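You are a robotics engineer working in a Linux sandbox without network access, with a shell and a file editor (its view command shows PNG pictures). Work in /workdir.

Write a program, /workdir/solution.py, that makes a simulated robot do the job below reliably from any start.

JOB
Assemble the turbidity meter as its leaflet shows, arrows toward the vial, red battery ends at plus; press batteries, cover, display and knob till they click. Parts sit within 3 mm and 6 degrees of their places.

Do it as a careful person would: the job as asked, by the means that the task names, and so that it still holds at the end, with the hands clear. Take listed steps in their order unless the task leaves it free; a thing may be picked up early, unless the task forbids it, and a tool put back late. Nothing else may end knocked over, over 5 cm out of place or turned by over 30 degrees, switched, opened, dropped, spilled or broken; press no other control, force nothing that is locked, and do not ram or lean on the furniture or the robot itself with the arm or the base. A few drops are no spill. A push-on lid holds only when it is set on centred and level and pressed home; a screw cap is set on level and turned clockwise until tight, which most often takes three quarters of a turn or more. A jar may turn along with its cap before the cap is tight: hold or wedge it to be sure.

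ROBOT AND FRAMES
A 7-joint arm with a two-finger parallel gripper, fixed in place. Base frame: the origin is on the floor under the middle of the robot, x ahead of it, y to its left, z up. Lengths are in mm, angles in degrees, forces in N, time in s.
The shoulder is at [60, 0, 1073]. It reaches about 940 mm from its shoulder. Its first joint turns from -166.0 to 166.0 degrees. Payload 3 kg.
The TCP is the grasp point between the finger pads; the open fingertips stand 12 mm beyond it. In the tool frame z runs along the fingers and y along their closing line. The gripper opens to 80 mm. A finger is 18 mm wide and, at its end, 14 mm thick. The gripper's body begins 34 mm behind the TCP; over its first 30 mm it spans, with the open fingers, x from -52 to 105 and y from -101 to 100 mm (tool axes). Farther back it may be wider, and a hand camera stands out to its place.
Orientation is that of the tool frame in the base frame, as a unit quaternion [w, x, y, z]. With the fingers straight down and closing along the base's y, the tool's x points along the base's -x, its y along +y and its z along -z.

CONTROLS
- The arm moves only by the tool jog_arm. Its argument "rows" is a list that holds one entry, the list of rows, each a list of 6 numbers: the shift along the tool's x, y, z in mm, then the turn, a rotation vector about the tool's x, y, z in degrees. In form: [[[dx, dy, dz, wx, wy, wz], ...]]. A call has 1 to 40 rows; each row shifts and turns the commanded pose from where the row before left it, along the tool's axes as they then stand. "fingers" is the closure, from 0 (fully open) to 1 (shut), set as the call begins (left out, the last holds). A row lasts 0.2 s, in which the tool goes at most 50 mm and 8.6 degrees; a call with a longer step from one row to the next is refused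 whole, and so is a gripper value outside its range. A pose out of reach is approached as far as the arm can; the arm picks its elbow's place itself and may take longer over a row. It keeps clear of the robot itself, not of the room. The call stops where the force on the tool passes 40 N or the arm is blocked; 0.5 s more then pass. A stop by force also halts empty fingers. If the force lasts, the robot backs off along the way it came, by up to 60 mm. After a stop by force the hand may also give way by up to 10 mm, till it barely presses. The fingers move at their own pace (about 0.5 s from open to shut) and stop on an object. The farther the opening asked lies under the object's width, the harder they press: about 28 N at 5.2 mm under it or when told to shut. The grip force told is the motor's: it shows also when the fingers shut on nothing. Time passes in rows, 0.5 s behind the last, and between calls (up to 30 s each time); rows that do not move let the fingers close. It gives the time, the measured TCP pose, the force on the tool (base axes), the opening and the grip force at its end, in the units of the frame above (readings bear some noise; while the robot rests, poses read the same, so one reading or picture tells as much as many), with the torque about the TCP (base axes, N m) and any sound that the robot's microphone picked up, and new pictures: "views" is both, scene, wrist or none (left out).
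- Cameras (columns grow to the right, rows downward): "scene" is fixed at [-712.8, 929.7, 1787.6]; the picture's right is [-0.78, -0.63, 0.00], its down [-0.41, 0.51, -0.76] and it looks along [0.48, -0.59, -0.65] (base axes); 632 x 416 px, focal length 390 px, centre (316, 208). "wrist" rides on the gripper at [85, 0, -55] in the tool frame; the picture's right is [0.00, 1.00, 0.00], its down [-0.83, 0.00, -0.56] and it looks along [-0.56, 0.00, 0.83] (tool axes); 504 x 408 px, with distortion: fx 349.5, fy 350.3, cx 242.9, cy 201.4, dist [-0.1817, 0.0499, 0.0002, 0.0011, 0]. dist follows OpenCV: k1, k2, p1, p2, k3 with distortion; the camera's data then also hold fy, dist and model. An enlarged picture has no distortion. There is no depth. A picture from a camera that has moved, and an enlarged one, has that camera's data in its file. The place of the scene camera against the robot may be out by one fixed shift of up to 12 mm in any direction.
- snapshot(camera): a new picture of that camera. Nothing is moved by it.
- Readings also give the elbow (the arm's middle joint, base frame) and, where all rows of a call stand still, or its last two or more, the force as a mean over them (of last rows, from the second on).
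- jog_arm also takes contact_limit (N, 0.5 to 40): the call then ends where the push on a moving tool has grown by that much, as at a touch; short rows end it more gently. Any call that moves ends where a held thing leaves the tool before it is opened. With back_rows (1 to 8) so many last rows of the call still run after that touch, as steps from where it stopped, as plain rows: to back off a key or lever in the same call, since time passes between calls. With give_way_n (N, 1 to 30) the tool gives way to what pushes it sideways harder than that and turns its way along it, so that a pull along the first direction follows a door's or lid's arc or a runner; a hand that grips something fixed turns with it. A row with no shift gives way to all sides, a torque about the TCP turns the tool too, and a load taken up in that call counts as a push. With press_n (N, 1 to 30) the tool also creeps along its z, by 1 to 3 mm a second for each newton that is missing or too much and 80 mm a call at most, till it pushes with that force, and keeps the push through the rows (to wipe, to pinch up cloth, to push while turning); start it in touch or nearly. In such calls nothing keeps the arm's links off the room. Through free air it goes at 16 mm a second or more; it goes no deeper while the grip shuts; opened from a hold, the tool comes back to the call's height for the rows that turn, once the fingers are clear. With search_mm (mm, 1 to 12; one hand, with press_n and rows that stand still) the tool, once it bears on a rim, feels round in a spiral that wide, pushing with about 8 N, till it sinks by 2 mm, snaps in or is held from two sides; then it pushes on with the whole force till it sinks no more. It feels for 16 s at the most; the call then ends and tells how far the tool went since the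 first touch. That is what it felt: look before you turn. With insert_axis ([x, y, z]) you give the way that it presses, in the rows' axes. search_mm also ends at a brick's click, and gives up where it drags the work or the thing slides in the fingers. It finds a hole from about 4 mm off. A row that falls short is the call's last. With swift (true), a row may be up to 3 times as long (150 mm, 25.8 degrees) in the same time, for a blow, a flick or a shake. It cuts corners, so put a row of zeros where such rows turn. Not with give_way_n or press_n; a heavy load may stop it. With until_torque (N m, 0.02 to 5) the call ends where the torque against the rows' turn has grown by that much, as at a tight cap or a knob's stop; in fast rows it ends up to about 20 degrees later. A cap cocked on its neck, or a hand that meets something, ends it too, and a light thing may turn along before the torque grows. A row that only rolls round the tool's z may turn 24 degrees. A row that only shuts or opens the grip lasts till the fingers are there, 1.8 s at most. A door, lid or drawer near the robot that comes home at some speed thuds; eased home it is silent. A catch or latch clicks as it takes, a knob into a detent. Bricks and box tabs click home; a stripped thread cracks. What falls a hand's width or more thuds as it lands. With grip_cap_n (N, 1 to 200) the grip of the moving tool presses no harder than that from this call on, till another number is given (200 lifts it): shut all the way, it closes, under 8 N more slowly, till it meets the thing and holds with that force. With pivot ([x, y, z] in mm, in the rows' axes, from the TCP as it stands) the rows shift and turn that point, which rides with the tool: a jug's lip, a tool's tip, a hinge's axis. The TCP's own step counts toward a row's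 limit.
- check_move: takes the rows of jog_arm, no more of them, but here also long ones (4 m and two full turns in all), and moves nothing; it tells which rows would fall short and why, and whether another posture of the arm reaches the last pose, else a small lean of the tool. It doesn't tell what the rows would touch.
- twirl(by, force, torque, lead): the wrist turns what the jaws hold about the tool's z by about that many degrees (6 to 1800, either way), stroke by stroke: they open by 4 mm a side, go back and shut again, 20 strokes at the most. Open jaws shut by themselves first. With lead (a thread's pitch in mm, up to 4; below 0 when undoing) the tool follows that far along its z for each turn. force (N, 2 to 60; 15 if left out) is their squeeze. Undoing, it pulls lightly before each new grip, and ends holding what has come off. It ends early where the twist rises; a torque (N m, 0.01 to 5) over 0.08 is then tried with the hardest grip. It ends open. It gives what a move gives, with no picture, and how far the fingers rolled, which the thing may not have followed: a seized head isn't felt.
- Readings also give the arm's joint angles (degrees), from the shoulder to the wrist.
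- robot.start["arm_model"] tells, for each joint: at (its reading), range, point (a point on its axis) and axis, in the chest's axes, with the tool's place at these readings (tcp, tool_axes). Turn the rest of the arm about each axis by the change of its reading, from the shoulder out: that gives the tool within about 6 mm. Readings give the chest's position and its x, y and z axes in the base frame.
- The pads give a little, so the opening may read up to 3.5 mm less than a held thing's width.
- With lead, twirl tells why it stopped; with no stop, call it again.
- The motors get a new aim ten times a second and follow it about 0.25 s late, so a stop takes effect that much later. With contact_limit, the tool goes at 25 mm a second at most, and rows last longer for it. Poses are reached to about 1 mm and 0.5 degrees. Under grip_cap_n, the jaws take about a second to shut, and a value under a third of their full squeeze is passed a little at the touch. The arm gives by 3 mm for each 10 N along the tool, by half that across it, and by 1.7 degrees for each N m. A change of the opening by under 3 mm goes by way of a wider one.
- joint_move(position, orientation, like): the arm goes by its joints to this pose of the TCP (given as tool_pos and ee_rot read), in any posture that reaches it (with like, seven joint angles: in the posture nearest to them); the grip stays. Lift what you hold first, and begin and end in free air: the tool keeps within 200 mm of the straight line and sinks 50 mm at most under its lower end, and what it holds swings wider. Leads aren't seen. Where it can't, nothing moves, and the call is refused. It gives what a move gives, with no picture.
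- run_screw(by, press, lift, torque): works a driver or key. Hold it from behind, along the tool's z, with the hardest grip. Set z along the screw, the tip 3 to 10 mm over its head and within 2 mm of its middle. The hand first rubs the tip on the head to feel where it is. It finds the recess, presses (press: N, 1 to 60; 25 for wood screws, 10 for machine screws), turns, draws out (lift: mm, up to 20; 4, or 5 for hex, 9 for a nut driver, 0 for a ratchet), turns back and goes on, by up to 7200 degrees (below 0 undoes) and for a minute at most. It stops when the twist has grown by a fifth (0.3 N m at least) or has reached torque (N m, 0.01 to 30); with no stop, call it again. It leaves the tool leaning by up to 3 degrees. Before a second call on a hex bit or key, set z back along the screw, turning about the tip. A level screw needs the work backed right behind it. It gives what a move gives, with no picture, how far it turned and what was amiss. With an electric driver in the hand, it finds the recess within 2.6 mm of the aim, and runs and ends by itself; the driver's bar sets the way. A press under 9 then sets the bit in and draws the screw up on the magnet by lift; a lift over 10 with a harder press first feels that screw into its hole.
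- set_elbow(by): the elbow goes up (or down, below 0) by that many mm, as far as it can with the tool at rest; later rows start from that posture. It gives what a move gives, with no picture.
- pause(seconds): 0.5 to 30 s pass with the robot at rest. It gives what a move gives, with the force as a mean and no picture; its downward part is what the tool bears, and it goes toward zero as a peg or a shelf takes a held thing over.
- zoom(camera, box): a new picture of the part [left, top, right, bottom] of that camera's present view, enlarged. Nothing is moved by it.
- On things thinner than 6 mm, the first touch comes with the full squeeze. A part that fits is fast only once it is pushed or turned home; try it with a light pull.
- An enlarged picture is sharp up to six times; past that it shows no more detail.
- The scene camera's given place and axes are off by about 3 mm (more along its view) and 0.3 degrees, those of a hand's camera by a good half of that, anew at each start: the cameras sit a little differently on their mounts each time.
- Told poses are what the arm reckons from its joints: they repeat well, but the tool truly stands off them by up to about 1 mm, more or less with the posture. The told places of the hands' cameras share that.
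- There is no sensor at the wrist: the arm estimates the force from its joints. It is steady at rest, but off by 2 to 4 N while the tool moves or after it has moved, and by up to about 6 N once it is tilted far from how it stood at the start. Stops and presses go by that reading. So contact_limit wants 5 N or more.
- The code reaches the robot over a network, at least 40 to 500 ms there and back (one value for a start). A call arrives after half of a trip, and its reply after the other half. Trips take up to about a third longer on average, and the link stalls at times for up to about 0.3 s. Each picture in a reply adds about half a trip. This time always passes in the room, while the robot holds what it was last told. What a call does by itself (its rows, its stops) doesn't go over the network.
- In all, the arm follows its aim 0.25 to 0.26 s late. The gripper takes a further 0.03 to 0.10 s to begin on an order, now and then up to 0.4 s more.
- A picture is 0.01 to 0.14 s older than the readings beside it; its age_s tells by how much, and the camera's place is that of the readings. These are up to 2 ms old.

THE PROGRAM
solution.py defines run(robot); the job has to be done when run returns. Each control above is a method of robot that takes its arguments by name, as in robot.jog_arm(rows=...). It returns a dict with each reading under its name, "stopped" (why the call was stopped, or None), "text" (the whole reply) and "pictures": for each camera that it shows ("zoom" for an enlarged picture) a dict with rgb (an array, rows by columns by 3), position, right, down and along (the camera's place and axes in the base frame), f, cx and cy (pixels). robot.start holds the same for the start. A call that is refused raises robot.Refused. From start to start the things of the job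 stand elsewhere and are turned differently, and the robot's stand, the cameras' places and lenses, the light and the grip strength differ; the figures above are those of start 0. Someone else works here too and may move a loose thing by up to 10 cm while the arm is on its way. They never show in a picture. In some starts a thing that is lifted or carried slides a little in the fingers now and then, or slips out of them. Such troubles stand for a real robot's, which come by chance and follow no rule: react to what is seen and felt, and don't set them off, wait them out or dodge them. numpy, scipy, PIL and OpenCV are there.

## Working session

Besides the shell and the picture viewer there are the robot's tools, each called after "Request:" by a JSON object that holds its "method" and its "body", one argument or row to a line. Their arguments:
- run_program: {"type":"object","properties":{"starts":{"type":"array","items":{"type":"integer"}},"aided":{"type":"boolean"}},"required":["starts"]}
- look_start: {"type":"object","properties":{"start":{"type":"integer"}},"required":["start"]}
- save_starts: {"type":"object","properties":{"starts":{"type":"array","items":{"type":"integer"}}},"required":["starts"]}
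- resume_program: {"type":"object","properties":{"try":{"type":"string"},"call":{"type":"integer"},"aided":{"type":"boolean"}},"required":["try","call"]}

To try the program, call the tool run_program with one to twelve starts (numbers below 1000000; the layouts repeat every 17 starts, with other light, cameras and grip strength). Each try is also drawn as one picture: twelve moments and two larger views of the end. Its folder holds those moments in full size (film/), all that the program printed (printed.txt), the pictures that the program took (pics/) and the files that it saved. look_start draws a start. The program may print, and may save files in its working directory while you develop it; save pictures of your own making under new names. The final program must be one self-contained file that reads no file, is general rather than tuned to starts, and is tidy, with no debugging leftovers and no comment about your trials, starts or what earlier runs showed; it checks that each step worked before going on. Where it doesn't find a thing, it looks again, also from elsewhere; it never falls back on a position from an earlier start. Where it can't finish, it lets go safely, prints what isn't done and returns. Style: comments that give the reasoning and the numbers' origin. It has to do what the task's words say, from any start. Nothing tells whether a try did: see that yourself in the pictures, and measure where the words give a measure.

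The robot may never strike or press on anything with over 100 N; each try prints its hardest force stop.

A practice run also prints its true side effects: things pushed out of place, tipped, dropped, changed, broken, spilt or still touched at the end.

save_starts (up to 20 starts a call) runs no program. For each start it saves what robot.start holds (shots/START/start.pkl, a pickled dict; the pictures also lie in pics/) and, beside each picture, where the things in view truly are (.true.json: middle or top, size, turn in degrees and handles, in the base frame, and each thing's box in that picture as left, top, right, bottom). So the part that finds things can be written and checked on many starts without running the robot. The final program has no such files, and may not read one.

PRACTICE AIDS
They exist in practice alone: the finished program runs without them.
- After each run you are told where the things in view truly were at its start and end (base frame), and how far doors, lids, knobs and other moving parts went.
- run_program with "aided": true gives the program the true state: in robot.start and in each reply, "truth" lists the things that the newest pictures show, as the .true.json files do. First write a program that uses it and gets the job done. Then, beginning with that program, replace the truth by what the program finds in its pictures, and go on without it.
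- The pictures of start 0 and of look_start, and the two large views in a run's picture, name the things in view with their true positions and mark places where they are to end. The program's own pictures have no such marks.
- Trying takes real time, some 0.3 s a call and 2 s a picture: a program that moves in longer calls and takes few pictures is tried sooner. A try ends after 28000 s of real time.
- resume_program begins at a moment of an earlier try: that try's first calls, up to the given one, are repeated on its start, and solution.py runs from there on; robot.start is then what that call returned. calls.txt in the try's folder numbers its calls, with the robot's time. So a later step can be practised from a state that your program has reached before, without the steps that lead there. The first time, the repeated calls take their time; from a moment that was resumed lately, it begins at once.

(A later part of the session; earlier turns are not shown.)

```bash
cd /workdir; cat src/70_plan.py; sed -n 1,280p src/80_job.py
```

```text
# ---------------------------------------------------------------------------------------------
# Planning grips and ways
# ---------------------------------------------------------------------------------------------

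# The gripper's body, the camera with its bracket, and the wrist, in the tool frame. Each is drawn
# 2 mm larger than it is.
HAND = np.vstack([solid.surface(spacing) for solid, spacing in (
    (Box((0, 0, -49), (50, 207, 34)), 8), (Box((0, 0, -82), (70, 212, 36)), 12),
    (Box((90, 0, -64), (38, 44, 44)), 8), (Box((52, 0, -76), (60, 44, 32)), 12),
    (Box((-40, 0, -78), (28, 48, 48)), 12), (Box((0, 0, -125), (150, 210, 50)), 20),
    (Cylinder(134, -270, -150), 25))])
FINGER = np.vstack([box.surface(3) for box in (
    Box((0, 7, 2.5), (18, 14, 19)), Box((0, 12, -13.5), (20, 18, 13)), Box((0, 18, -27), (22, 20, 14)))])
FOOT = Box((0, 0, 2 - HOUSING_HEIGHT), (HOUSING[0], HOUSING[1] + 22, 4))
BODY = [*HOUSING_KIND.solids, FOOT, HEADER, SHAFT]
# The leaflet with its stand, 5 mm larger on all sides for the error of its fit.
LEAFLET_SPACE = Box((0, 95, 150), (430, 200, 360))
LANE = -95.0                    # the y of a way along the front of the meter
AMPLE = 6.0                     # more clearance than this earns a plan nothing


def finger_points(opening):
    finger = FINGER + [0, opening / 2, 0]
    return np.vstack([finger, finger * [1, -1, 1]])


def hand_points(opening):
    return np.vstack([HAND, finger_points(opening)])


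class Space:
    """What the hand must not touch."""

    def __init__(self, meter, leaflet, things):
        self.floor = meter[2, 3] - HOUSING_HEIGHT
        placed = [(solid, meter) for solid in BODY] + [(LEAFLET_SPACE, leaflet)]
        placed += [(solid, thing.where) for thing in things for solid in thing.kind.solids]
        self.solids = [(solid, inverse(where)) for solid, where in placed]
        corners = [apply(where, solid.vertices) for solid, where in placed]
        self.starts = np.array([points.min(axis=0) for points in corners]) - 2 * AMPLE
        self.ends = np.array([points.max(axis=0) for points in corners]) + 2 * AMPLE

    def clearance(self, points):
        """The least distance to anything but the table, up to 12 mm; below 0 within 1.5 mm of it."""
        columns = np.ascontiguousarray(points.T)
        low, high = columns.min(axis=1), columns.max(axis=1)
        if low[2] < self.floor + 1.5:
            return -1.0
        least = 2 * AMPLE
        for i in np.flatnonzero(((self.starts < high) & (self.ends > low)).all(axis=1)):
            near = points[((columns > self.starts[i, :, None]) & (columns < self.ends[i, :, None])).all(axis=0)]
            solid, back = self.solids[i]
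            least = solid.distance(apply(back, near)).min(initial=least)
        return least

    def cost(self, tool, points, most=AMPLE):
        """What it costs to come down to a pose: nothing with ample room, infinity without any."""
        room = min(most, reach_left(tool) - 6, reach_left(raised(tool, 70)) - 6)
        for lift in (0, 25):
            if room >= 1:
                room = min(room, self.clearance(apply(raised(tool, lift), points)))
        return 0.4 * (AMPLE - room) ** 2 if room >= 1 else np.inf


class Grip:
    """A way to grip a thing: the tool's pose on it and the width between the pads."""

    def __init__(self, where, tool, width, cost):
        self.where, self.hold = where, inverse(tool) @ where    # hold: its pose in the tool frame
        self.width, self.cost = width, cost
        self.opening = self.seen = None     # before the grip shuts; the hold as a picture shows it

    def tool(self, where):
        return where @ inverse(self.hold)


class Goal:
    """A pose in which a thing is to end, and the height above it at which it is let go."""

    def __init__(self, cost, where, drop=0):
        self.cost, self.where, self.drop = cost, where, drop


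def grips(thing, nimble):
    """Ways to grip a thing, the cheapest first.

    A plain grip comes straight down on its middle. A nimble one may lean and sit off the middle,
    which holds less surely but reaches farther, fits beside a wall and can stand a thing up.
    """
    kind, middle, found = thing.kind, thing.where[:3, 3], []
    on_end = kind.period == 0 and abs(thing.where[2, 2]) > 0.9
    leans = [(0, 0)]
    if nimble:
        pitches = (*range(-24, 49, 12), 55) if thing.upright else range(-35, 66, 5)
        leans = [(pitch, 0) for pitch in pitches] + list(itertools.product((-24, -12, 0, 12, 24), (-11, 11)))
    surface = np.vstack([solid.surface(2) for solid in kind.solids])
    for spin, column, sign in itertools.product(range(0, 90, 10 if on_end else 90), range(3), (1, -1)):
        where = thing.where @ pose(rotation=turn(z=spin))
        closing = sign * where[:3, column]
        if abs(closing[2]) > 0.4:
            continue
        frame = turn(z=heading(closing) - 90) @ turn(x=math.degrees(math.asin(closing[2])))
        local = (apply(where, surface) - middle) @ frame
        bottom, top = local[:, 2].min(), local[:, 2].max()
        for pitch, roll in leans:
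            rotation = turn(x=roll) @ hand_rotation(0, pitch)
            # How far below the TCP the lowest corner of a fingertip lies.
            dip = -(finger_points(np.ptp(local[:, 1]) + 6) @ rotation[2]).min()
            levels = [top - depth for depth in kind.depths] if thing.upright else [-dip, 4 - dip, 8 - dip]
            for rank, tips in enumerate(sorted({max(level - abs(roll) / 2, bottom + 2) for level in levels})):
                between = local[local[:, 2] > tips]
                low, high = between.min(axis=0), between.max(axis=0)
                width, far = high[1] - low[1], max((high[0] - low[0]) / 2 - 6, 5) * (not thing.upright)
                faces = between[between[:, 1] < low[1] + 0.3], between[between[:, 1] > high[1] - 0.3]
                for offset in {0, 4, -4, far, -far} if nimble else (0,):
                    place = np.array([(low[0] + high[0]) / 2 + offset, (low[1] + high[1]) / 2, tips + dip])
                    least = min(bite((face - place) @ rotation) for face in faces)
                    if least > 2.5 and width + 6 <= FULL_OPENING:
                        cost = (1.6 * rank + 0.1 * abs(pitch) + 0.8 * abs(roll) + 0.5 * abs(offset)
                                + 8 * (width > 48) + 3 * max(5 - least, 0))
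                        found.append(Grip(where, pose(middle + frame @ place, frame @ rotation), width, cost))
    return sorted(found, key=lambda grip: grip.cost)


def bite(points):
    """How far inside the rim of a pad the best of these points lies (tool frame)."""
    return np.minimum(9 - np.abs(points[:, 0]), np.minimum(FINGERTIP - points[:, 2], points[:, 2] + 8)).max()


def plan_moves(thing, space, goals, nimble=False):
    """Yield (cost, grip, goal) for clear ways to take a thing to one of the goals, the best first."""
    goals, plans = sorted(goals, key=lambda goal: goal.cost), []
    releases = np.array([raised(goal.where, goal.drop) for goal in goals]).reshape(-1, 4, 4)
    for grip in grips(thing, nimble) if goals else ():
        while plans and plans[0][0] <= grip.cost + goals[0].cost:
            yield plans.pop(0)
        pick, points = grip.tool(grip.where), hand_points(grip.width + 6)
        # The wider the fingers open, the more error they allow, if there is room.
        room, grip.opening = min((space.cost(pick, hand_points(opening), gap), opening) for gap in (6, 3)
                                 for opening in [min(grip.width + 2 * gap, FULL_OPENING)])
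        if room == np.inf:
            continue
        # The fingers have to close level and come from above at the goal too.
        puts, best = releases @ inverse(grip.hold), (np.inf, None)
        for i in np.flatnonzero((np.abs(puts[:, 2, 1]) < 0.22) & (puts[:, 2, 2] < -0.35)):
            cost = goals[i].cost + abs(hand_yaw(puts[i]) - hand_yaw(pick)) / 200
            if cost < best[0]:
                best = min(best, (cost + space.cost(puts[i], points), goals[i]), key=lambda plan: plan[0])
        if best[1] is not None:
            plans.append((grip.cost + room + best[0], grip, best[1]))
            plans.sort(key=lambda plan: plan[0])
    yield from plans


def plan_way(start, end, space, points, meter, carrying):
    """Poses that lead up, across and down to end, as low as is clear; None if there is no way.

    The way across stays above the tallest part, since loose things may have been moved. A part is
    carried in front of the meter rather than across it, so that it cannot fall into a wrong
    socket. The empty hand goes that way only where the leaflet bars the straight one.
    """
    lowest = min(apply(tool, points)[:, 2].min() - tool[2, 3] for tool in (start, end))
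    least = max(space.floor + VIAL.size[2] + 5 - lowest, min(start[2, 3], end[2, 3]))
    first, last = apply(inverse(meter), [start[:3, 3], end[:3, 3]])
    # The way in to a place in the back row passes between the last socket and the bay.
    gate = 24 if np.hypot(*last[:2] - SHAFT.centre[:2]) < 10 else last[0]
    corner = np.clip(first[0], min(-135, gate), max(135, gate))
    round_front = [(corner, LANE)] * int(first[1] > LANE + 15) + [(gate, LANE)] * int(last[1] > LANE + 15)
    routes = [[], [((first[0] + last[0]) / 2, LANE)]]
    routes.insert(0 if carrying else 2, round_front)
    for lift, bends in itertools.product((0, 12, 30, 60, 100, 160, 240), routes):
        high = [raised(tool, max(least + lift - tool[2, 3], 0)) for tool in (start, end)]
        lengths = np.cumsum(np.linalg.norm(np.diff([first[:2], *bends, last[:2]], axis=0), axis=1) + 1e-6)
        way = blend(*high, np.r_[0, lengths / lengths[-1]])
        for tool, bend in zip(way[1:], bends):
            tool[:2, 3] = apply(meter, [*bend, 0])[:2]
        if all(reach_left(tool) > 4 and space.clearance(apply(tool, points)) >= 4
               for a, b in zip(way, way[1:]) for tool in steps_between(a, b, 14, 7)):
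            return [*way, end]
    return None


# ---------------------------------------------------------------------------------------------
# The job
# ---------------------------------------------------------------------------------------------

HOUSING_TOP = at_height(rectangle(0, 0, *HOUSING), 0)
# Rows of pictures of the table, from the front, from above and from low down: the camera's x,
# y and z in the meter's frame and the hand's pitch.
SWEEPS = (((-280, -140, 0, 140, 280), -170, 330, 6), ((330, 200, 0, -200, -330), -60, 330, -4),
          ((-210, -70, 70, 210), -210, 230, -2))
TRIES = 8                       # for each step; a try that only clears the way counts too


class Assembler:
    def __init__(self, robot):
        self.arm = Arm(robot)
        self.meter = self.leaflet = self.white = None
        self.loose, self.fitted = [], {}
        self.fallen = set()     # kinds of which a part may lie any way up, also on the housing
        self.held = self.grip = None
        self.handled = set()    # the kinds that the hand has gone down to in this try
        self.spurned = []       # tool poses at which a grip went wrong

    @property
    def floor(self):
        return self.meter[2, 3] - HOUSING_HEIGHT

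    @property
    def ahead(self):
        return heading(self.meter[:3, 1])

    def others(self, *without):
        return [thing for thing in (*self.loose, *self.fitted.values()) if thing not in without]

    def space(self, *without):
        return Space(self.meter, self.leaflet, self.others(*without))

    # Looking

    def find_meter(self):
        """Look down round the robot from above all that stands on the tables."""
        arm = self.arm
        arm.go(pose([*arm.aim[:2, 3], 1150], arm.aim[:3, :3]))
        own = heading(arm.tool[:3, 3] - SHOULDER)
        for distance, swing in itertools.product((340, 460), (0, 40, -40, 80, -80)):
            yaw = np.clip(own + swing * (1 if own < 20 else -1), -100, 100)
            arm.go(arm.camera_pose(SHOULDER + turn(z=yaw) @ [distance, 0, 200], yaw, 3))
            score, meter = spot_meter(arm.snapshot())
            if score > 0.72:
                view = arm.zoom(apply(meter, HOUSING_TOP), 0.2)
                self.meter = fit_meter([view], meter, (10, 10, 10, 5, 0.01, 0.01), (8, 4, 2))[0]
                if self.calibrate():
                    return True
                arm.go(raised(arm.aim, 200))
        return False

    def calibrate(self):
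        """Measure the meter and the camera's errors from six turns and leans of the hand."""
        arm, tools, views = self.arm, [], []
        arm.go(pose(apply(self.meter, [0, -80, 280]), hand_rotation(self.ahead)))
        for yaw, pitch, y in ((0, 20, -30), (-80, 0, 0), (0, 0, 0), (80, 0, 0), (170, 0, 0), (0, -20, -80)):
            arm.go(pose(apply(self.meter, [0, y, 130]), hand_rotation(self.ahead + yaw, pitch)), rest=2)
            tools.append(arm.tool)
            views.append(arm.zoom(apply(self.meter, HOUSING_TOP), 0.02))
        arm.mount = Mount(tools, [view.told for view in views])
        for view in views:
            view.place(arm.mount)
        self.meter, arm.mount.offset, miss, count = fit_meter(
            views, self.meter, (10, 10, 10, 5, 4, 0.4), (6, 3, 1.5, 1, 0.8))
        if miss > 0.4 or count < 600:
            return False
        for view in views:
            view.place(arm.mount)
        self.white = housing_white(views, self.meter)
        # Till the leaflet has been seen, the hand keeps out of all the room behind the housing.
        self.leaflet = leaflet_at(self.meter, 0, HOUSING[1] / 2)
        return True

    def survey(self, least=1):
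        """Map the table from at least so many sweeps; while a thing is missing, from more."""
        arm, scans = self.arm, []
        wanted = [step.kind for step in STEPS if step not in self.fitted] + [REST]
        covers = [apply(self.meter, at_height(outline, 0)) for outline in OPENINGS.values()]
        covers += [thing.vertices for thing in self.fitted.values()]
        self.rise()
        arm.set_opening(FULL_OPENING)
        for number, (places, y, height, pitch) in enumerate(SWEEPS, 1):
            for x in places:
                tools = [arm.camera_pose(apply(self.meter, [x * share, y, height]), self.ahead, pitch)
                         for share in (1, 0.9, 0.8, 0.7, 0.5)]
                if self.look_from(tools):
                    view = arm.zoom(apply(self.meter, at_height(rectangle(x, -20, 300, 350), -20)), 0)
                    scans.append(Scan(view, self.white, covers))
            if number == 1 and len(scans) == len(places):
                self.leaflet = find_leaflet([scan.view for scan in scans], self.white, self.meter)
            if number < least:
                continue
            self.loose = map_table(scans, self.meter, self.leaflet, wanted, self.fallen)
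            kinds = [thing.kind for thing in self.loose]
            missing = {kind for kind in wanted if kinds.count(kind) < wanted.count(kind)}
            if not missing:
                break
            if number > 1:
                self.fallen |= missing - {REST}
        for thing in self.loose:
            if thing.kind in self.fallen:
                self.inspect(thing)

    def look_from(self, tools):
        """Go to the first of these poses that is clear and within reach; False if none is."""
        space, points = self.space(), hand_points(self.arm.opening)
        for tool in tools:
            if (reach_left(tool) > 15 and space.clearance(apply(tool, points)) > 10
                    and self.arm.can_follow(tool)):
                self.travel(tool)
                return True
        return False

    def look_at(self, point, swing):
        """Bring the camera before a point, to look at it along a line swing degrees off ahead."""
        tools = []
        for share, (back, up) in itertools.product((1, 0.7, 0.4, 0), ((135, 140), (90, 170), (200, 170), (270, 170))):
            yaw = self.ahead + swing * share
            pitch = 34 - math.degrees(math.atan2(back, up))     # the camera looks 34 degrees off the fingers
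            tools.append(self.arm.camera_pose(point + turn(z=yaw) @ [-back, 0, up], yaw, pitch))
        return self.look_from(tools)

    def scan(self, thing, margin=0.35):
        """A close picture of a thing, with what stands before it masked."""
        view = self.arm.zoom(thing.vertices, margin)
        lying = thing in self.loose and thing is not self.held
        corners = thing.vertices[::len(thing.vertices) // 20 + 1]
        sight = corners + (view.camera[:3, 3] - corners) * np.linspace(0.02, 0.7, 70)[:, None, None]
        others = self.others(thing) + [Thing(HOUSING_KIND, self.meter)] * lying
        before = [other.vertices for other in others if other.distance(sight.reshape(-1, 3)) < -0.5]
        return Scan(view, self.white, before, any_ground=not lying)

    def inspect(self, thing):
        """Find out from four sides how a thing lies."""
        middle = thing.where[:3, 3]
        scans = [self.scan(thing, 0.6) for swing in (-75, 0, 75, 150) if self.look_at(middle, swing)]
        if scans:
            floors = [self.floor] + [self.meter[2, 3]] * int(is_over(middle, self.meter, HOUSING, 10))
            thing.where = settle(scans, thing, floors)

    def measure_loose(self, thing):
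        """Measure a thing close up."""
        scan, kind = self.scan(thing, 0.5), thing.kind
        where = fit_part([scan], kind, thing.where, np.eye(3), RESTING, (7, 4, 2, 1))
        where = read_direction([scan], kind, where)
        if rating(scan, kind, where) < FOUND:
            raise Setback(f"the {kind.name} is not where it was")
        thing.where = where

    def measure_held(self):
        """Follow a slide of the held part.

        One picture tells the distance poorly, but with the same error each time. So only the
        change since the grip shut counts, and only if it explains the picture clearly better.
        """
        grip, kind = self.grip, self.held.kind
        self.held.where = self.arm.tool @ grip.hold
        scan = self.scan(self.held)
        if grip.seen is None:
            seen = see_held(scan, kind, grip.hold, [(0, 0)])
            grip.seen = seen if is_near(seen, grip.hold, 4, 4) else grip.hold
            return
        seen = see_held(scan, kind, grip.hold, [(0, 0), (5, 0), (3, 7), (3, -7)])
        now, *before = (held_support(scan, kind, hold) for hold in (seen, grip.seen, grip.hold))
        if now > max(before) + 0.17:
            grip.hold = pose(grip.hold[:3, 3] + seen[:3, 3] - grip.seen[:3, 3],
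                             seen[:3, :3] @ grip.seen[:3, :3].T @ grip.hold[:3, :3])
            grip.seen = seen

    def meter_here(self):
        """The meter's pose as seen from this posture, in which the arm has its own small error."""
        view = self.arm.zoom(apply(self.meter, HOUSING_TOP), 0)
        self.held.where = self.arm.tool @ self.grip.hold
        filled = {"bay" if step.kind is COVER else step.name for step in self.fitted}
        meter, _, miss, count = fit_meter(
            [view], self.meter, (0.7, 0.7, 0.05, 0.1, 0.001, 0.001), (2, 1),
            [name for name in OPENINGS if name not in filled], [thing.vertices for thing in self.others()])
        return meter if count > 40 and miss < 0.3 else self.meter

    def measure_seated(self, step):
        """The pose of a part that is in or on its place, or None if no picture shows it there."""
        thing = Thing(step.kind, self.meter @ step.place)
        for swing in (None, 0, 70, -70):
            if swing is None or self.look_at(thing.where[:3, 3], swing):
                score, where = see_seated(self.scan(thing), step, thing.where)
                if score > FOUND:
                    return where
        return None

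    # Moving

    def rise(self, height=90):
        """Go straight up till the TCP is this high above the housing."""
        self.arm.go(raised(self.arm.aim, max(self.meter[2, 3] + height - self.arm.aim[2, 3], 0)), pace=15)

    def travel(self, target):
        """Go to a pose over all that stands on the table."""
        arm, points = self.arm, hand_points(self.arm.opening)
        if self.held:
            carried = np.vstack([solid.surface(5) for solid in self.held.kind.solids])
            points = np.vstack([points, apply(self.grip.hold, carried)])
        for _ in range(3):
            way = plan_way(arm.aim, target, self.space(self.held), points, self.meter, self.held is not None)
            if way is None:
                raise Setback("there is no clear way")
            arm.go(*way, pace=20 if self.held else 35, rest=2)
            self.check_hold()
            if arm.is_at(target, 3, 1.5):
                return
            arm.lift_elbow()
        raise Setback("the arm did not get there")

    def check_hold(self):
        # The pads give, so the opening reads up to 3.5 mm less than the part's width.
        if self.held and self.arm.opening < self.grip.width - 4:
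            name, self.held = self.held.kind.name, None
            raise Setback(f"the {name} is not in the fingers")

    def choose(self, thing, goals, nimble=False):
        """The best (grip, goal) for a thing that the arm's joints allow as well, or None."""
        for _, grip, goal in itertools.islice(plan_moves(thing, self.space(thing), goals, nimble), 25):
            pick, put = grip.tool(grip.where), raised(grip.tool(goal.where), goal.drop)
            if (not any(is_near(pick, tool, 3, 8) for tool in self.spurned)
                    and self.arm.can_follow(raised(pick, 70), pick, raised(pick, 70), raised(put, 60), put)):
                return grip, goal
        return None

    def pick(self, thing, goals, nimble=False):
        """Take a thing in a grip that suits one of the goals; gives that goal, or None if none does."""
        arm = self.arm
        for _ in range(3):
            plan = self.choose(thing, goals, nimble)
            if plan is None:
                return None
            grip, goal = plan
            thing.where = grip.where        # a round thing counts as turned to suit the grip
            arm.set_opening(grip.opening)
            self.travel(raised(grip.tool(grip.where), 62))
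            self.measure_loose(thing)
            target = grip.tool(thing.where)
            if (np.linalg.norm(turn_vector(thing.where[:3, :3] @ grip.where[:3, :3].T)) < 12
                    and self.space(thing).cost(target, hand_points(grip.opening)) < np.inf):
                break
        else:
            raise Setback(f"the {thing.kind.name} was seen differently each time")
        self.take(thing, grip, target)
        return goal

    def take(self, thing, grip, target):
        """Go down to a thing and grip it."""
        arm = self.arm
        self.handled.add(thing.kind)
        self.spurned.append(target)
        # A last look with the fingertips just above it, as someone may have moved it meanwhile.
        tips = apply(target, finger_points(grip.opening))[:, 2].min()
        if not arm.go(raised(target, thing.vertices[:, 2].max() + 5 - tips), pace=15, contact_limit=TOUCH):
            raise Setback("the hand touched something on its way down")
        if not is_still_there(self.scan(thing), thing):
            raise Setback(f"the {thing.kind.name} has moved")
        # A fingertip that brushes the table in the last millimetres does no harm.
        if not arm.go(target, pace=6, contact_limit=TOUCH) and not arm.is_at(target, 2.5, 2):
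            raise Setback("the hand touched something on its way down")
        arm.set_opening(0)
        if arm.opening > grip.width + 2.5:
            arm.set_opening(grip.opening)
            raise Setback(f"the {thing.kind.name} lies askew in the fingers")
        # The pads centre the part and square it up; along them it stays where it was.
        along = apply(inverse(arm.tool), thing.where[:3, 3]) * [1, 0, 1] + grip.hold[:3, 3] * [0, 1, 0]
        grip.hold = pose(along, grip.hold[:3, :3])
        self.held, self.grip = thing, grip
        self.check_hold()
        self.spurned.pop()
        self.measure_held()
```

```bash
cd /workdir; sed -n 281,600p src/80_job.py
```

```text
    def let_go(self):
        arm, self.held = self.arm, None
        arm.set_opening(self.grip.width + 6)
        arm.go(raised(arm.aim, 50), pace=12, rest=2)

    def set_down(self, goal):
        """Put the held thing on the table."""
        self.travel(raised(self.grip.tool(goal.where), goal.drop + 25))
        self.measure_held()
        self.arm.go(raised(self.grip.tool(goal.where), goal.drop or -0.5), pace=4, contact_limit=TOUCH)
        self.check_hold()
        self.held.where = goal.where
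        self.let_go()

    # Clearing the way

    def free_places(self, thing, step, keep_off=None):
        """Goals on the table in front of the meter, from where the thing can go on to its step.

        A quarter turn is the most that one grip allows, so a thing that is not upright may be
        laid on its side, with its top toward the robot.
        """
        kind, space = thing.kind, self.space(thing)
        taken = np.vstack([apply(other.where, solid.surface(10)) for other in self.others(thing)
                           for solid in other.kind.solids] + [apply(self.meter, FOOT.surface(10))])
        grid = np.array([(x, y, 0) for x in range(-300, 301, 20) for y in (-70, -90, -110, -130, -145)])
        spots = apply(self.meter, grid)[:, :2]
        room = np.linalg.norm(spots[:, None] - taken[None, :, :2], axis=2).min(axis=1) - max(kind.size) * 0.6
        costs = 0.3 * np.maximum(35 - room, 0) + np.abs(grid[:, 0]) / 150 + np.abs(grid[:, 1] + 115) / 20
        if keep_off is not None:        # by the half width of the gripper's body and some more
            costs += 0.2 * np.maximum(140 - np.linalg.norm(spots - keep_off[:2], axis=1), 0)
        goals, free = [], room > 5
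        for _ in range(4):
            if not free.any():
                break
            i = np.argmin(np.where(free, costs, np.inf))
            free &= np.linalg.norm(spots - spots[i], axis=1) > 50
            for yaw in range(0, 360, 30):
                level = turn(z=yaw) @ self.meter[:3, :3]
                where = resting(kind, level, *spots[i], self.floor)
                if kind.period or yaw == 0:
                    onward = next(plan_moves(Thing(kind, where), space, self.goals(step)), [25])[0]
                goals.append(Goal(costs[i] + min(onward, 25), where))
                if not thing.upright:
                    goals += [Goal(goals[-1].cost + drop, where, drop) for drop in (6, 12)]
                    goals += [Goal(costs[i] + 50 + drop + angle_between(side[:, 2], -self.meter[:3, 1]) / 10,
                                   resting(kind, side, *spots[i], self.floor), drop)
                              for roll in range(0, 360, 90) for drop in (0, 6)
                              for side in [level @ turn(y=90) @ turn(z=roll)]]
        return goals

    def step_of(self, thing):
        return next(step for step in STEPS if step.kind is thing.kind and step not in self.fitted)

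    def move_aside(self, thing, keep_off=None, depth=2):
        """Bring a thing to a free place, or else one that hems it in; False if nothing can be done."""
        goals = self.free_places(thing, self.step_of(thing), keep_off)
        goal = self.pick(thing, goals, nimble=True)
        if goal is not None:
            self.set_down(goal)
            return True
        return self.make_room(thing, goals, True, depth)

    def make_room(self, thing, goals, nimble, depth):
        """Move aside a loose thing that stands where the hand has to be to grip this one."""
        movable = [other for other in self.loose if other.kind is not REST]
        for _, grip, _ in itertools.islice(plan_moves(thing, self.space(*movable), goals, nimble), depth * 2):
            hand = apply(grip.tool(grip.where), hand_points(grip.opening))
            for other in movable:
                if (other is not thing and other.distance(hand) < 3
                        and self.move_aside(other, thing.where[:3, 3], depth - 1)):
                    return True
        return False

    # Assembling

    def goals(self, step):
        """The poses from which a part ends in its place."""
        kind = step.kind
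        if kind is BATTERY:         # a battery may roll, which lets the hand lean away from the leaflet
            turns = [(0, turn()), (3, turn(x=8)), (3, turn(x=-8))]
        else:
            turns = [(0, turn(z=yaw)) for yaw in range(0, 360, kind.period or 15)]
        return [Goal(cost + 0.3 * (drop - step.drops[0]), self.meter @ step.place @ pose(rotation=spin), drop)
                for cost, spin in turns for drop in step.drops]

    def fetch(self, step):
        """Get a part for this step into the hand and give the goal that the grip suits.

        If no plain grip fits both ends, the part goes by way of a free place, and None is given.
        """
        things = sorted((thing for thing in self.loose if thing.kind is step.kind),
                        key=lambda thing: (not thing.upright, np.linalg.norm(thing.where[:3, 3] - SHOULDER)))
        if not things:
            raise Setback(f"the {step.kind.name} was not found")
        goals = self.goals(step)
        in_place = Thing(step.kind, goals[0].where)
        if (next(plan_moves(in_place, self.space(*things[:1]), goals), None) is None
                and self.make_room(in_place, goals, False, 2)):
            return None
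        for thing in things:
            goal = self.pick(thing, goals) if thing.upright else None
            if goal is not None:
                return goal
        if not any(self.move_aside(thing) for thing in things):
            raise Setback(f"no grip on the {step.kind.name} is clear")
        return None

    def insert(self, step, goal):
        """Line the held part up with its place and put it in."""
        arm, grip, clicks = self.arm, self.grip, self.arm.clicks
        for _ in range(3):
            self.measure_held()
            seat = grip.tool(self.meter_here() @ inverse(self.meter) @ goal.where)
            foot = apply(grip.hold, [0, 0, -step.kind.size[2] / 2])
            arm.line_up(raised(seat, max(step.entry, goal.drop) + 3), foot, 0.4)
            self.check_hold()
            arm.go(raised(seat, goal.drop or -2), pace=3, contact_limit=TOUCH)
            self.check_hold()

            def is_in():
                if step.clicks:
                    return step.kind is BATTERY or arm.clicks > clicks
                return arm.tool[2, 3] - seat[2, 3] < max(goal.drop + 2, step.entry - 8)

            if not is_in():
                arm.feel(20 if step.clicks else 9)
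                self.check_hold()
            if is_in():
                return
            arm.go(raised(seat, step.entry + 12), pace=8, rest=2)
            self.check_hold()
        raise Setback(f"the {step.kind.name} would not go in")

    def press(self, step):
        """Press a part down with the shut fingers till it clicks or stops; True if it is home then."""
        arm, clicks = self.arm, self.arm.clicks
        arm.set_opening(0)
        top = apply(self.meter @ step.place, [0, 0, step.kind.size[2] / 2 + FINGERTIP])
        tool = pose(top, hand_rotation(self.ahead))
        self.travel(raised(tool, 30))
        arm.go(raised(tool, 12), pace=10, contact_limit=TOUCH)
        for force in (15, 25) if step.clicks else (TOUCH,):
            arm.go(raised(tool, -10), pace=2, contact_limit=force)
            if arm.clicks > clicks:
                break
        home = arm.clicks > clicks if step.clicks else abs(arm.tool[2, 3] - tool[2, 3]) < 2.5
        arm.go(raised(tool, 50), pace=15, rest=2)
        arm.set_opening(FULL_OPENING)
        return home

    def finish(self, step, clicked):
        """Check a part that was let go at its place; press it unless it is known to be home."""
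        kind, seat = step.kind, self.meter @ step.place
        where, home = self.measure_seated(step), False
        if where is not None:
            off = inverse(seat) @ where
            if kind.period and abs(wrap(heading(off[:3, 0]) * 360 / kind.period)) > 45:
                raise Setback(f"the {kind.name} stands the wrong way round")
            home = clicked if step.clicks else off[2, 3] < 2.5
        if not (home or self.press(step) or clicked):
            raise Setback(f"the {kind.name} is not in its place")
        self.fitted[step] = Thing(kind, seat)

    def has_fallen_in(self, step):
        """Whether a part that is missing from the table lies in this place already."""
        seat = Thing(step.kind, self.meter @ step.place)
        elsewhere = [thing for thing in self.loose if thing.kind is not step.kind
                     or np.hypot(*(thing.where - seat.where)[:2, 3]) > 12]
        needed = sum(other.kind is step.kind and other not in self.fitted for other in STEPS)
        if sum(thing.kind is step.kind for thing in elsewhere) >= needed or self.measure_seated(step) is None:
            return False
        self.loose = elsewhere
        return True

    def assemble(self, step):
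        """One try at a step."""
        arm = self.arm
        arm.lift_elbow()
        if self.has_fallen_in(step):
            self.finish(step, False)
            return
        goal = self.fetch(step)
        if goal is None:
            return
        thing = self.held
        self.travel(raised(self.grip.tool(goal.where), step.entry + 12))
        clicks = arm.clicks
        try:
            self.insert(step, goal)
        except Setback:
            if self.held:
                raise
            # It slipped out right above its place, so it may have fallen in.
            arm.go(raised(arm.aim, 10), pace=5)
        self.let_go()
        self.loose.remove(thing)
        self.finish(step, arm.clicks > clicks)

    def free_hand(self):
        """Put what the hand holds on a free place or, if there is no way to one, down where it is."""
        if not self.held:
            return
        grip, space = self.grip, self.space(self.held)
        points = hand_points(grip.width + 6)
        places = [(goal.cost + space.cost(put, points), goal)
                  for goal in self.free_places(self.held, self.step_of(self.held))
                  for put in [raised(grip.tool(goal.where), goal.drop)] if put[2, 2] < -0.35]
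        for cost, goal in sorted(places, key=lambda place: place[0])[:4]:
            if self.held and cost < np.inf and self.arm.can_follow(raised(grip.tool(goal.where), 25)):
                try:
                    self.set_down(goal)
                except Setback:
                    continue
        if self.held:
            self.arm.go(raised(self.arm.aim, self.floor - self.arm.aim[2, 3]), pace=5, contact_limit=TOUCH)
            self.let_go()

    def complete(self, step):
        """Try a step till it is done; gives the last setback if it cannot be."""
        setback, setbacks, stale = "no way to it was found", 0, False
        for _ in range(TRIES):
            try:
                if stale:
                    self.free_hand()
                    self.survey(min(setbacks, 2))
                self.handled, stale = set(), False
                self.assemble(step)
            except Setback as error:
                print(f"{step.name}: {error}; looking again.")
                # After the first setback, a part that only seemed to stand upright is suspected too.
                self.fallen |= self.handled | ({step.kind} if setbacks else set())
                setback, setbacks, stale = str(error), setbacks + 1, True
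            if step in self.fitted:
                return None
        return setback

    def work(self):
        """Do the steps in their order; gives the reason if the job had to be left."""
        if not self.find_meter():
            return "the meter was not found"
        self.survey()
        for step in STEPS:
            setback = self.complete(step)
            if setback:
                return setback
        return None


def run(robot):
    assembler = Assembler(robot)
    try:
        reason = assembler.work()
    except Setback as setback:
        reason = str(setback)
    if assembler.leaflet is not None:
        assembler.free_hand()
        assembler.rise(150)
    if reason:
        left = ", ".join(step.name for step in STEPS if step not in assembler.fitted)
        print(f"Not done: {left}, because {reason}.")
    else:
        print("The meter is assembled.")
```

```bash
cd /workdir; for r in 020_start122 020_start123; do echo == $r; grep -n -A200 '===== vial' runs/$r/log.txt | grep -v '^[0-9]*-   [0-9]' | head -50; done; grep -h INJECT runs/020*/log.txt; grep -n -B8 -A3 'refused' runs/020_start120/log.txt
```

```text
== 020_start122
378:===== vial
379- plan vial [132, 40, 3] w 24 o 36 cost 0.0+0.0 yaw 28->30 lean 0->0 drop 4  
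382- hover vial #121 [-0.26 -0.93  0.  ] err [-0.32 -0.11 -0.14] yaw 0 tilt 0
384- last #122 0.92 err [-0.32 -0.11 -0.14] yaw 0 tilt 0
387- seen [ 4.35 -0.3  -3.44] 0.2
388- held #123 [0. 0. 0.] [0. 0. 0.] err [-0.16 -0.41 -0.14] yaw 0 tilt 0
389-!! INJECT vial [-37. -14.  63.]
393-!! SETBACK in assemble the vial is not in the fingers
405- inspect vial #132 [-75, 75, 29] z axis [ 0. -0.  1.] err [80.09 33.07  6.85] yaw 0 tilt 26
406-survey 3 [('batt', 246, -85, -23), ('hood', -83, -120, -4), ('vial', -75, 75, 29)] leaflet [ 14.85  78.04 -22.99]
407- MISSED [('sealed sample vial', [-42.0, -5.0, 22.0], 26)]
408:===== vial
410- plan vial [-75, 75, 29] w 24 o 36 cost 0.0+0.0 yaw 2->-0 lean 0->0 drop 4  
413-!! SETBACK in measure_loose the vial is not where it was
430- inspect vial #147 [-28, 68, 3] z axis [-0. -0.  1.] err [ 72.83 -13.78 -19.14] yaw 0 tilt 26
431-survey 3 [('batt', 245, -85, -23), ('hood', -83, -120, -4), ('vial', -28, 68, 3)] leaflet [ 14.49  78.03 -22.99]
432- MISSED [('sealed sample vial', [-42.0, -5.0, 22.0], 26)]
433:===== vial
434- plan vial [-28, 68, 3] w 24 o 36 cost 0.0+0.0 yaw 2->0 lean 0->0 drop 4  
437-!! SETBACK in measure_loose the vial is not where it was
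454- inspect vial #162 [-21, 78, -14] z axis [ 0.5  -0.87 -0.  ] err [ 83.04 -20.76 -35.95] yaw 0 tilt 26
455-survey 3 [('batt', 246, -85, -23), ('hood', -83, -120, -4), ('vial', -21, 78, -14)] leaflet [ 14.32  78.27 -22.99]
456- MISSED [('sealed sample vial', [-42.0, -5.0, 22.0], 26)]
457:===== vial
459- ASIDE vial
460- plan none vial [-21, 78, -14]
461-!! SETBACK in assemble no grip on the vial is clear
478- inspect vial #176 [3, 78, 3] z axis [-0.  0.  1.] err [ 82.79 -44.54 -19.14] yaw 0 tilt 26
479-survey 3 [('batt', 246, -85, -23), ('hood', -83, -120, -4), ('vial', 3, 78, 3)] leaflet [ 14.92  77.9  -22.99]
480- MISSED [('sealed sample vial', [-42.0, -5.0, 22.0], 26)]
481:===== vial
482- plan vial [3, 78, 3] w 24 o 36 cost 0.0+0.0 yaw -1->-0 lean 0->0 drop 4  
485-!! SETBACK in measure_loose the vial is not where it was
502- inspect vial #191 [79, 55, -14] z axis [-0.  1. -0.] err [  60.08 -120.87  -35.95] yaw 0 tilt 26
503-survey 3 [('batt', 245, -85, -23), ('hood', -83, -120, -4), ('vial', 79, 55, -14)] leaflet [ 14.83  77.85 -22.99]
504- MISSED [('sealed sample vial', [-42.0, -5.0, 22.0], 26)]
505:===== vial
506- ASIDE vial
507- plan vial [79, 55, -14] w 58 o 70 cost 14.3+50.9 yaw -0->90 lean 0->0 drop 0 [  20. -130.  -14.] up 0.0
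510-!! SETBACK in measure_loose the vial is not where it was
527- inspect vial #206 [3, 77, 3] z axis [-0.  0.  1.] err [ 81.68 -44.74 -19.14] yaw 0 tilt 26
528-survey 3 [('batt', 245, -85, -23), ('hood', -83, -120, -4), ('vial', 3, 77, 3)] leaflet [ 15.09  78.1  -22.99]
529- MISSED [('sealed sample vial', [-42.0, -5.0, 22.0], 26)]
530:===== vial
531- plan vial [3, 77, 3] w 24 o 36 cost 0.0+0.0 yaw -5->-0 lean 0->0 drop 4  
534-!! SETBACK in measure_loose the vial is not where it was
551- inspect vial #221 [2, 82, -14] z axis [ 0.69 -0.73 -0.  ] err [ 87.03 -43.34 -35.95] yaw 0 tilt 26
552-survey 3 [('batt', 245, -85, -23), ('hood', -83, -120, -4), ('vial', 2, 82, -14)] leaflet [ 14.36  78.02 -22.99]
553- MISSED [('sealed sample vial', [-42.0, -5.0, 22.0], 26)]
554:===== vial
== 020_start123
397:===== vial
398- plan vial [144, -48, 3] w 24 o 36 cost 0.0+0.0 yaw 118->120 lean 0->0 drop 4  
401- hover vial #126 [ 0.13 -0.23  0.  ] err [ 0.55 -0.03 -0.9 ] yaw 0 tilt 0
403- last #127 0.94 err [ 0.55 -0.03 -0.9 ] yaw 0 tilt 0
406- seen [ 1.5   0.2  -0.77] 1.9
407- held #128 [0. 0. 0.] [0. 0. 0.] err [ 0.49 -1.21 -0.9 ] yaw 0 tilt 0
408-!! INJECT vial [-37. -14.  63.]
412-!! SETBACK in assemble the vial is not in the fingers
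424- inspect vial #137 [98, 21, -14] z axis [0.71 0.71 0.  ] err [120.83 -71.69 -22.68] yaw 0 tilt 0
425-survey 3 [('hood', 35, -100, -4), ('batt', 246, -85, -23), ('vial', 98, 21, -14)] leaflet [  0.41  81.71 -22.99]
426- MISSED [('sealed sample vial', [-38.0, -14.0, 9.0], 0)]
427:===== vial
428- ASIDE vial
429- plan none vial [98, 21, -14]
430-!! SETBACK in assemble no grip on the vial is clear
447- inspect vial #151 [-12, 80, 3] z axis [0. 0. 1.] err [85.14 48.17 -5.9 ] yaw 0 tilt 0
448-survey 3 [('hood', 35, -101, -4), ('batt', 246, -85, -23), ('vial', -12, 80, 3)] leaflet [  1.3   81.47 -22.99]
449- MISSED [('sealed sample vial', [-38.0, -14.0, 9.0], 0)]
450:===== vial
452- plan vial [-12, 80, 3] w 24 o 36 cost 0.0+0.0 yaw 1->0 lean 0->0 drop 4  
455-!! SETBACK in measure_loose the vial is not where it was
472- inspect vial #166 [-25, 97, -14] z axis [-0.7   0.71  0.  ] err [ 87.32  69.73 -22.69] yaw 0 tilt 0
473-survey 3 [('hood', 35, -100, -4), ('batt', 246, -85, -23), ('vial', -25, 97, -14)] leaflet [  1.55  81.68 -22.99]
474- MISSED [('sealed sample vial', [-38.0, -14.0, 9.0], 0)]
475:===== vial
476- ASIDE vial
477- plan none vial [-25, 97, -14]
478-!! SETBACK in assemble no grip on the vial is clear
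495- inspect vial #180 [-23, 97, -14] z axis [-0.9   0.44  0.  ] err [ 89.14  68.4  -22.7 ] yaw 0 tilt 0
496-survey 3 [('hood', 35, -100, -4), ('batt', 246, -85, -23), ('vial', -23, 97, -14)] leaflet [  1.46  81.6  -22.99]
497- MISSED [('sealed sample vial', [-38.0, -14.0, 9.0], 0)]
498:===== vial
499- ASIDE vial
500- plan none vial [-23, 97, -14]
501-!! SETBACK in assemble no grip on the vial is clear
518- inspect vial #194 [10, 79, 3] z axis [-0. -0.  1.] err [99.7  31.65 -5.9 ] yaw 0 tilt 0
519-survey 3 [('hood', 35, -100, -4), ('batt', 246, -85, -23), ('vial', 10, 79, 3)] leaflet [  1.35  81.6  -22.99]
520- MISSED [('sealed sample vial', [-38.0, -14.0, 9.0], 0)]
521:===== vial
522- plan vial [10, 79, 3] w 24 o 36 cost 0.0+0.0 yaw -1->-0 lean 0->0 drop 4  
525-!! SETBACK in measure_loose the vial is not where it was
542- inspect vial #209 [-33, 98, -14] z axis [-0.95  0.32  0.  ] err [ 82.57  76.67 -22.7 ] yaw 0 tilt 0
543-survey 3 [('hood', 35, -101, -4), ('batt', 246, -85, -23), ('vial', -33, 98, -14)] leaflet [  1.23  81.59 -22.99]
544- MISSED [('sealed sample vial', [-38.0, -14.0, 9.0], 0)]
545:===== vial
546- ASIDE vial
547- plan none vial [-33, 98, -14]
548-!! SETBACK in assemble no grip on the vial is clear
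565- inspect vial #223 [-23, 94, -14] z axis [-0.82  0.58 -0.  ] err [ 86.56  66.31 -22.7 ] yaw 0 tilt 0
566-survey 3 [('hood', 35, -100, -4), ('batt', 246, -85, -23), ('vial', -23, 94, -14)] leaflet [  1.51  81.87 -22.99]
!! INJECT battery [ 67. -47.  51.]
!! INJECT lens block [-64. -46.  71.]
!! INJECT sensor block [ -0. -14.  45.]
!! INJECT vial [-37. -46.  88.]
!! INJECT battery [ 67. -41.  50.]
!! INJECT lens block [-64. -46.  71.]
!! INJECT sensor block [ -0. -14.  46.]
!! INJECT vial [-37. -47.  87.]
!! INJECT battery [67. 12. 39.]
!! INJECT lens block [-64. -46.  71.]
!! INJECT sensor block [  0. -46.  71.]
!! INJECT vial [-37. -14.  63.]
!! INJECT battery [67. 12. 39.]
!! INJECT lens block [-64. -46.  71.]
!! INJECT sensor block [  0. -46.  71.]
!! INJECT vial [-37. -14.  63.]
!! INJECT battery [ 67. -41.  51.]
!! INJECT lens block [-64. -46.  70.]
!! INJECT sensor block [ -0. -14.  46.]
!! INJECT vial [-37. -46.  88.]
!! INJECT battery [67. 12. 39.]
!! INJECT lens block [-64. -47.  71.]
!! INJECT sensor block [  0. -47.  71.]
!! INJECT vial [-37. -14.  62.]
24-   39 r4 {'contact_limit': 8.0} 85.8 [469.4, 195.8, 770.3] [0.4, 1.2, 2.8] 62.1 [33, 23, -5, 143, 9, 13, -188] 
25- last #14 1.00 err [-0.14 -1.11 -0.14] yaw -0 tilt 9
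26-   41 r4 {'contact_limit': 8.0} 87.3 [469.2, 196.3, 754.4] [-0.4, 1.0, 2.6] 62.1 [32, 25, -4, 143, 9, 11, -189] 
27-   42 r3 {'fingers': 1.0} 88.7 [468.6, 195.7, 754.1] [0.2, 0.8, 2.2] 49.9 [31, 25, -4, 143, 10, 10, -189] 
28- seen [-0.93  0.7   0.2 ] 0.0
29- held #15 [0. 0. 0.] [0. 0. 0.] err [-0.12 -0.15 -1.14] yaw -1 tilt 9
30-!! INJECT battery [ 67. -47.  51.]
31-   44 r23  91.0 [452.6, 225.2, 817.0] [-0.7, -0.1, 0.3] 0.0 [42, 14, -10, 146, 9, 19, -166] stopped in row 8: the held thing left the tool; the commanded pose is now the measured one
32:!! SETBACK in assemble the robot refused jog_arm (row 1 steps farther than a row can; nothing moved)
33-   46 r31  98.2 [118.3, 600.1, 778.5] [-0.4, 0.5, 1.3] 0.0 [108, 39, -23, 112, 27, 33, 21] 
34-   47 r7  100.1 [118.6, 600.2, 854.8] [-0.7, 1.0, 0.6] 0.0 [112, 30, -28, 114, 22, 40, 24] 
35-   48 r3 {'fingers': 0.0} 101.7 [118.9, 600.1, 855.8] [0.0, 1.2, -0.1] 80.0 [112, 30, -28, 114, 22, 40, 24] 
```

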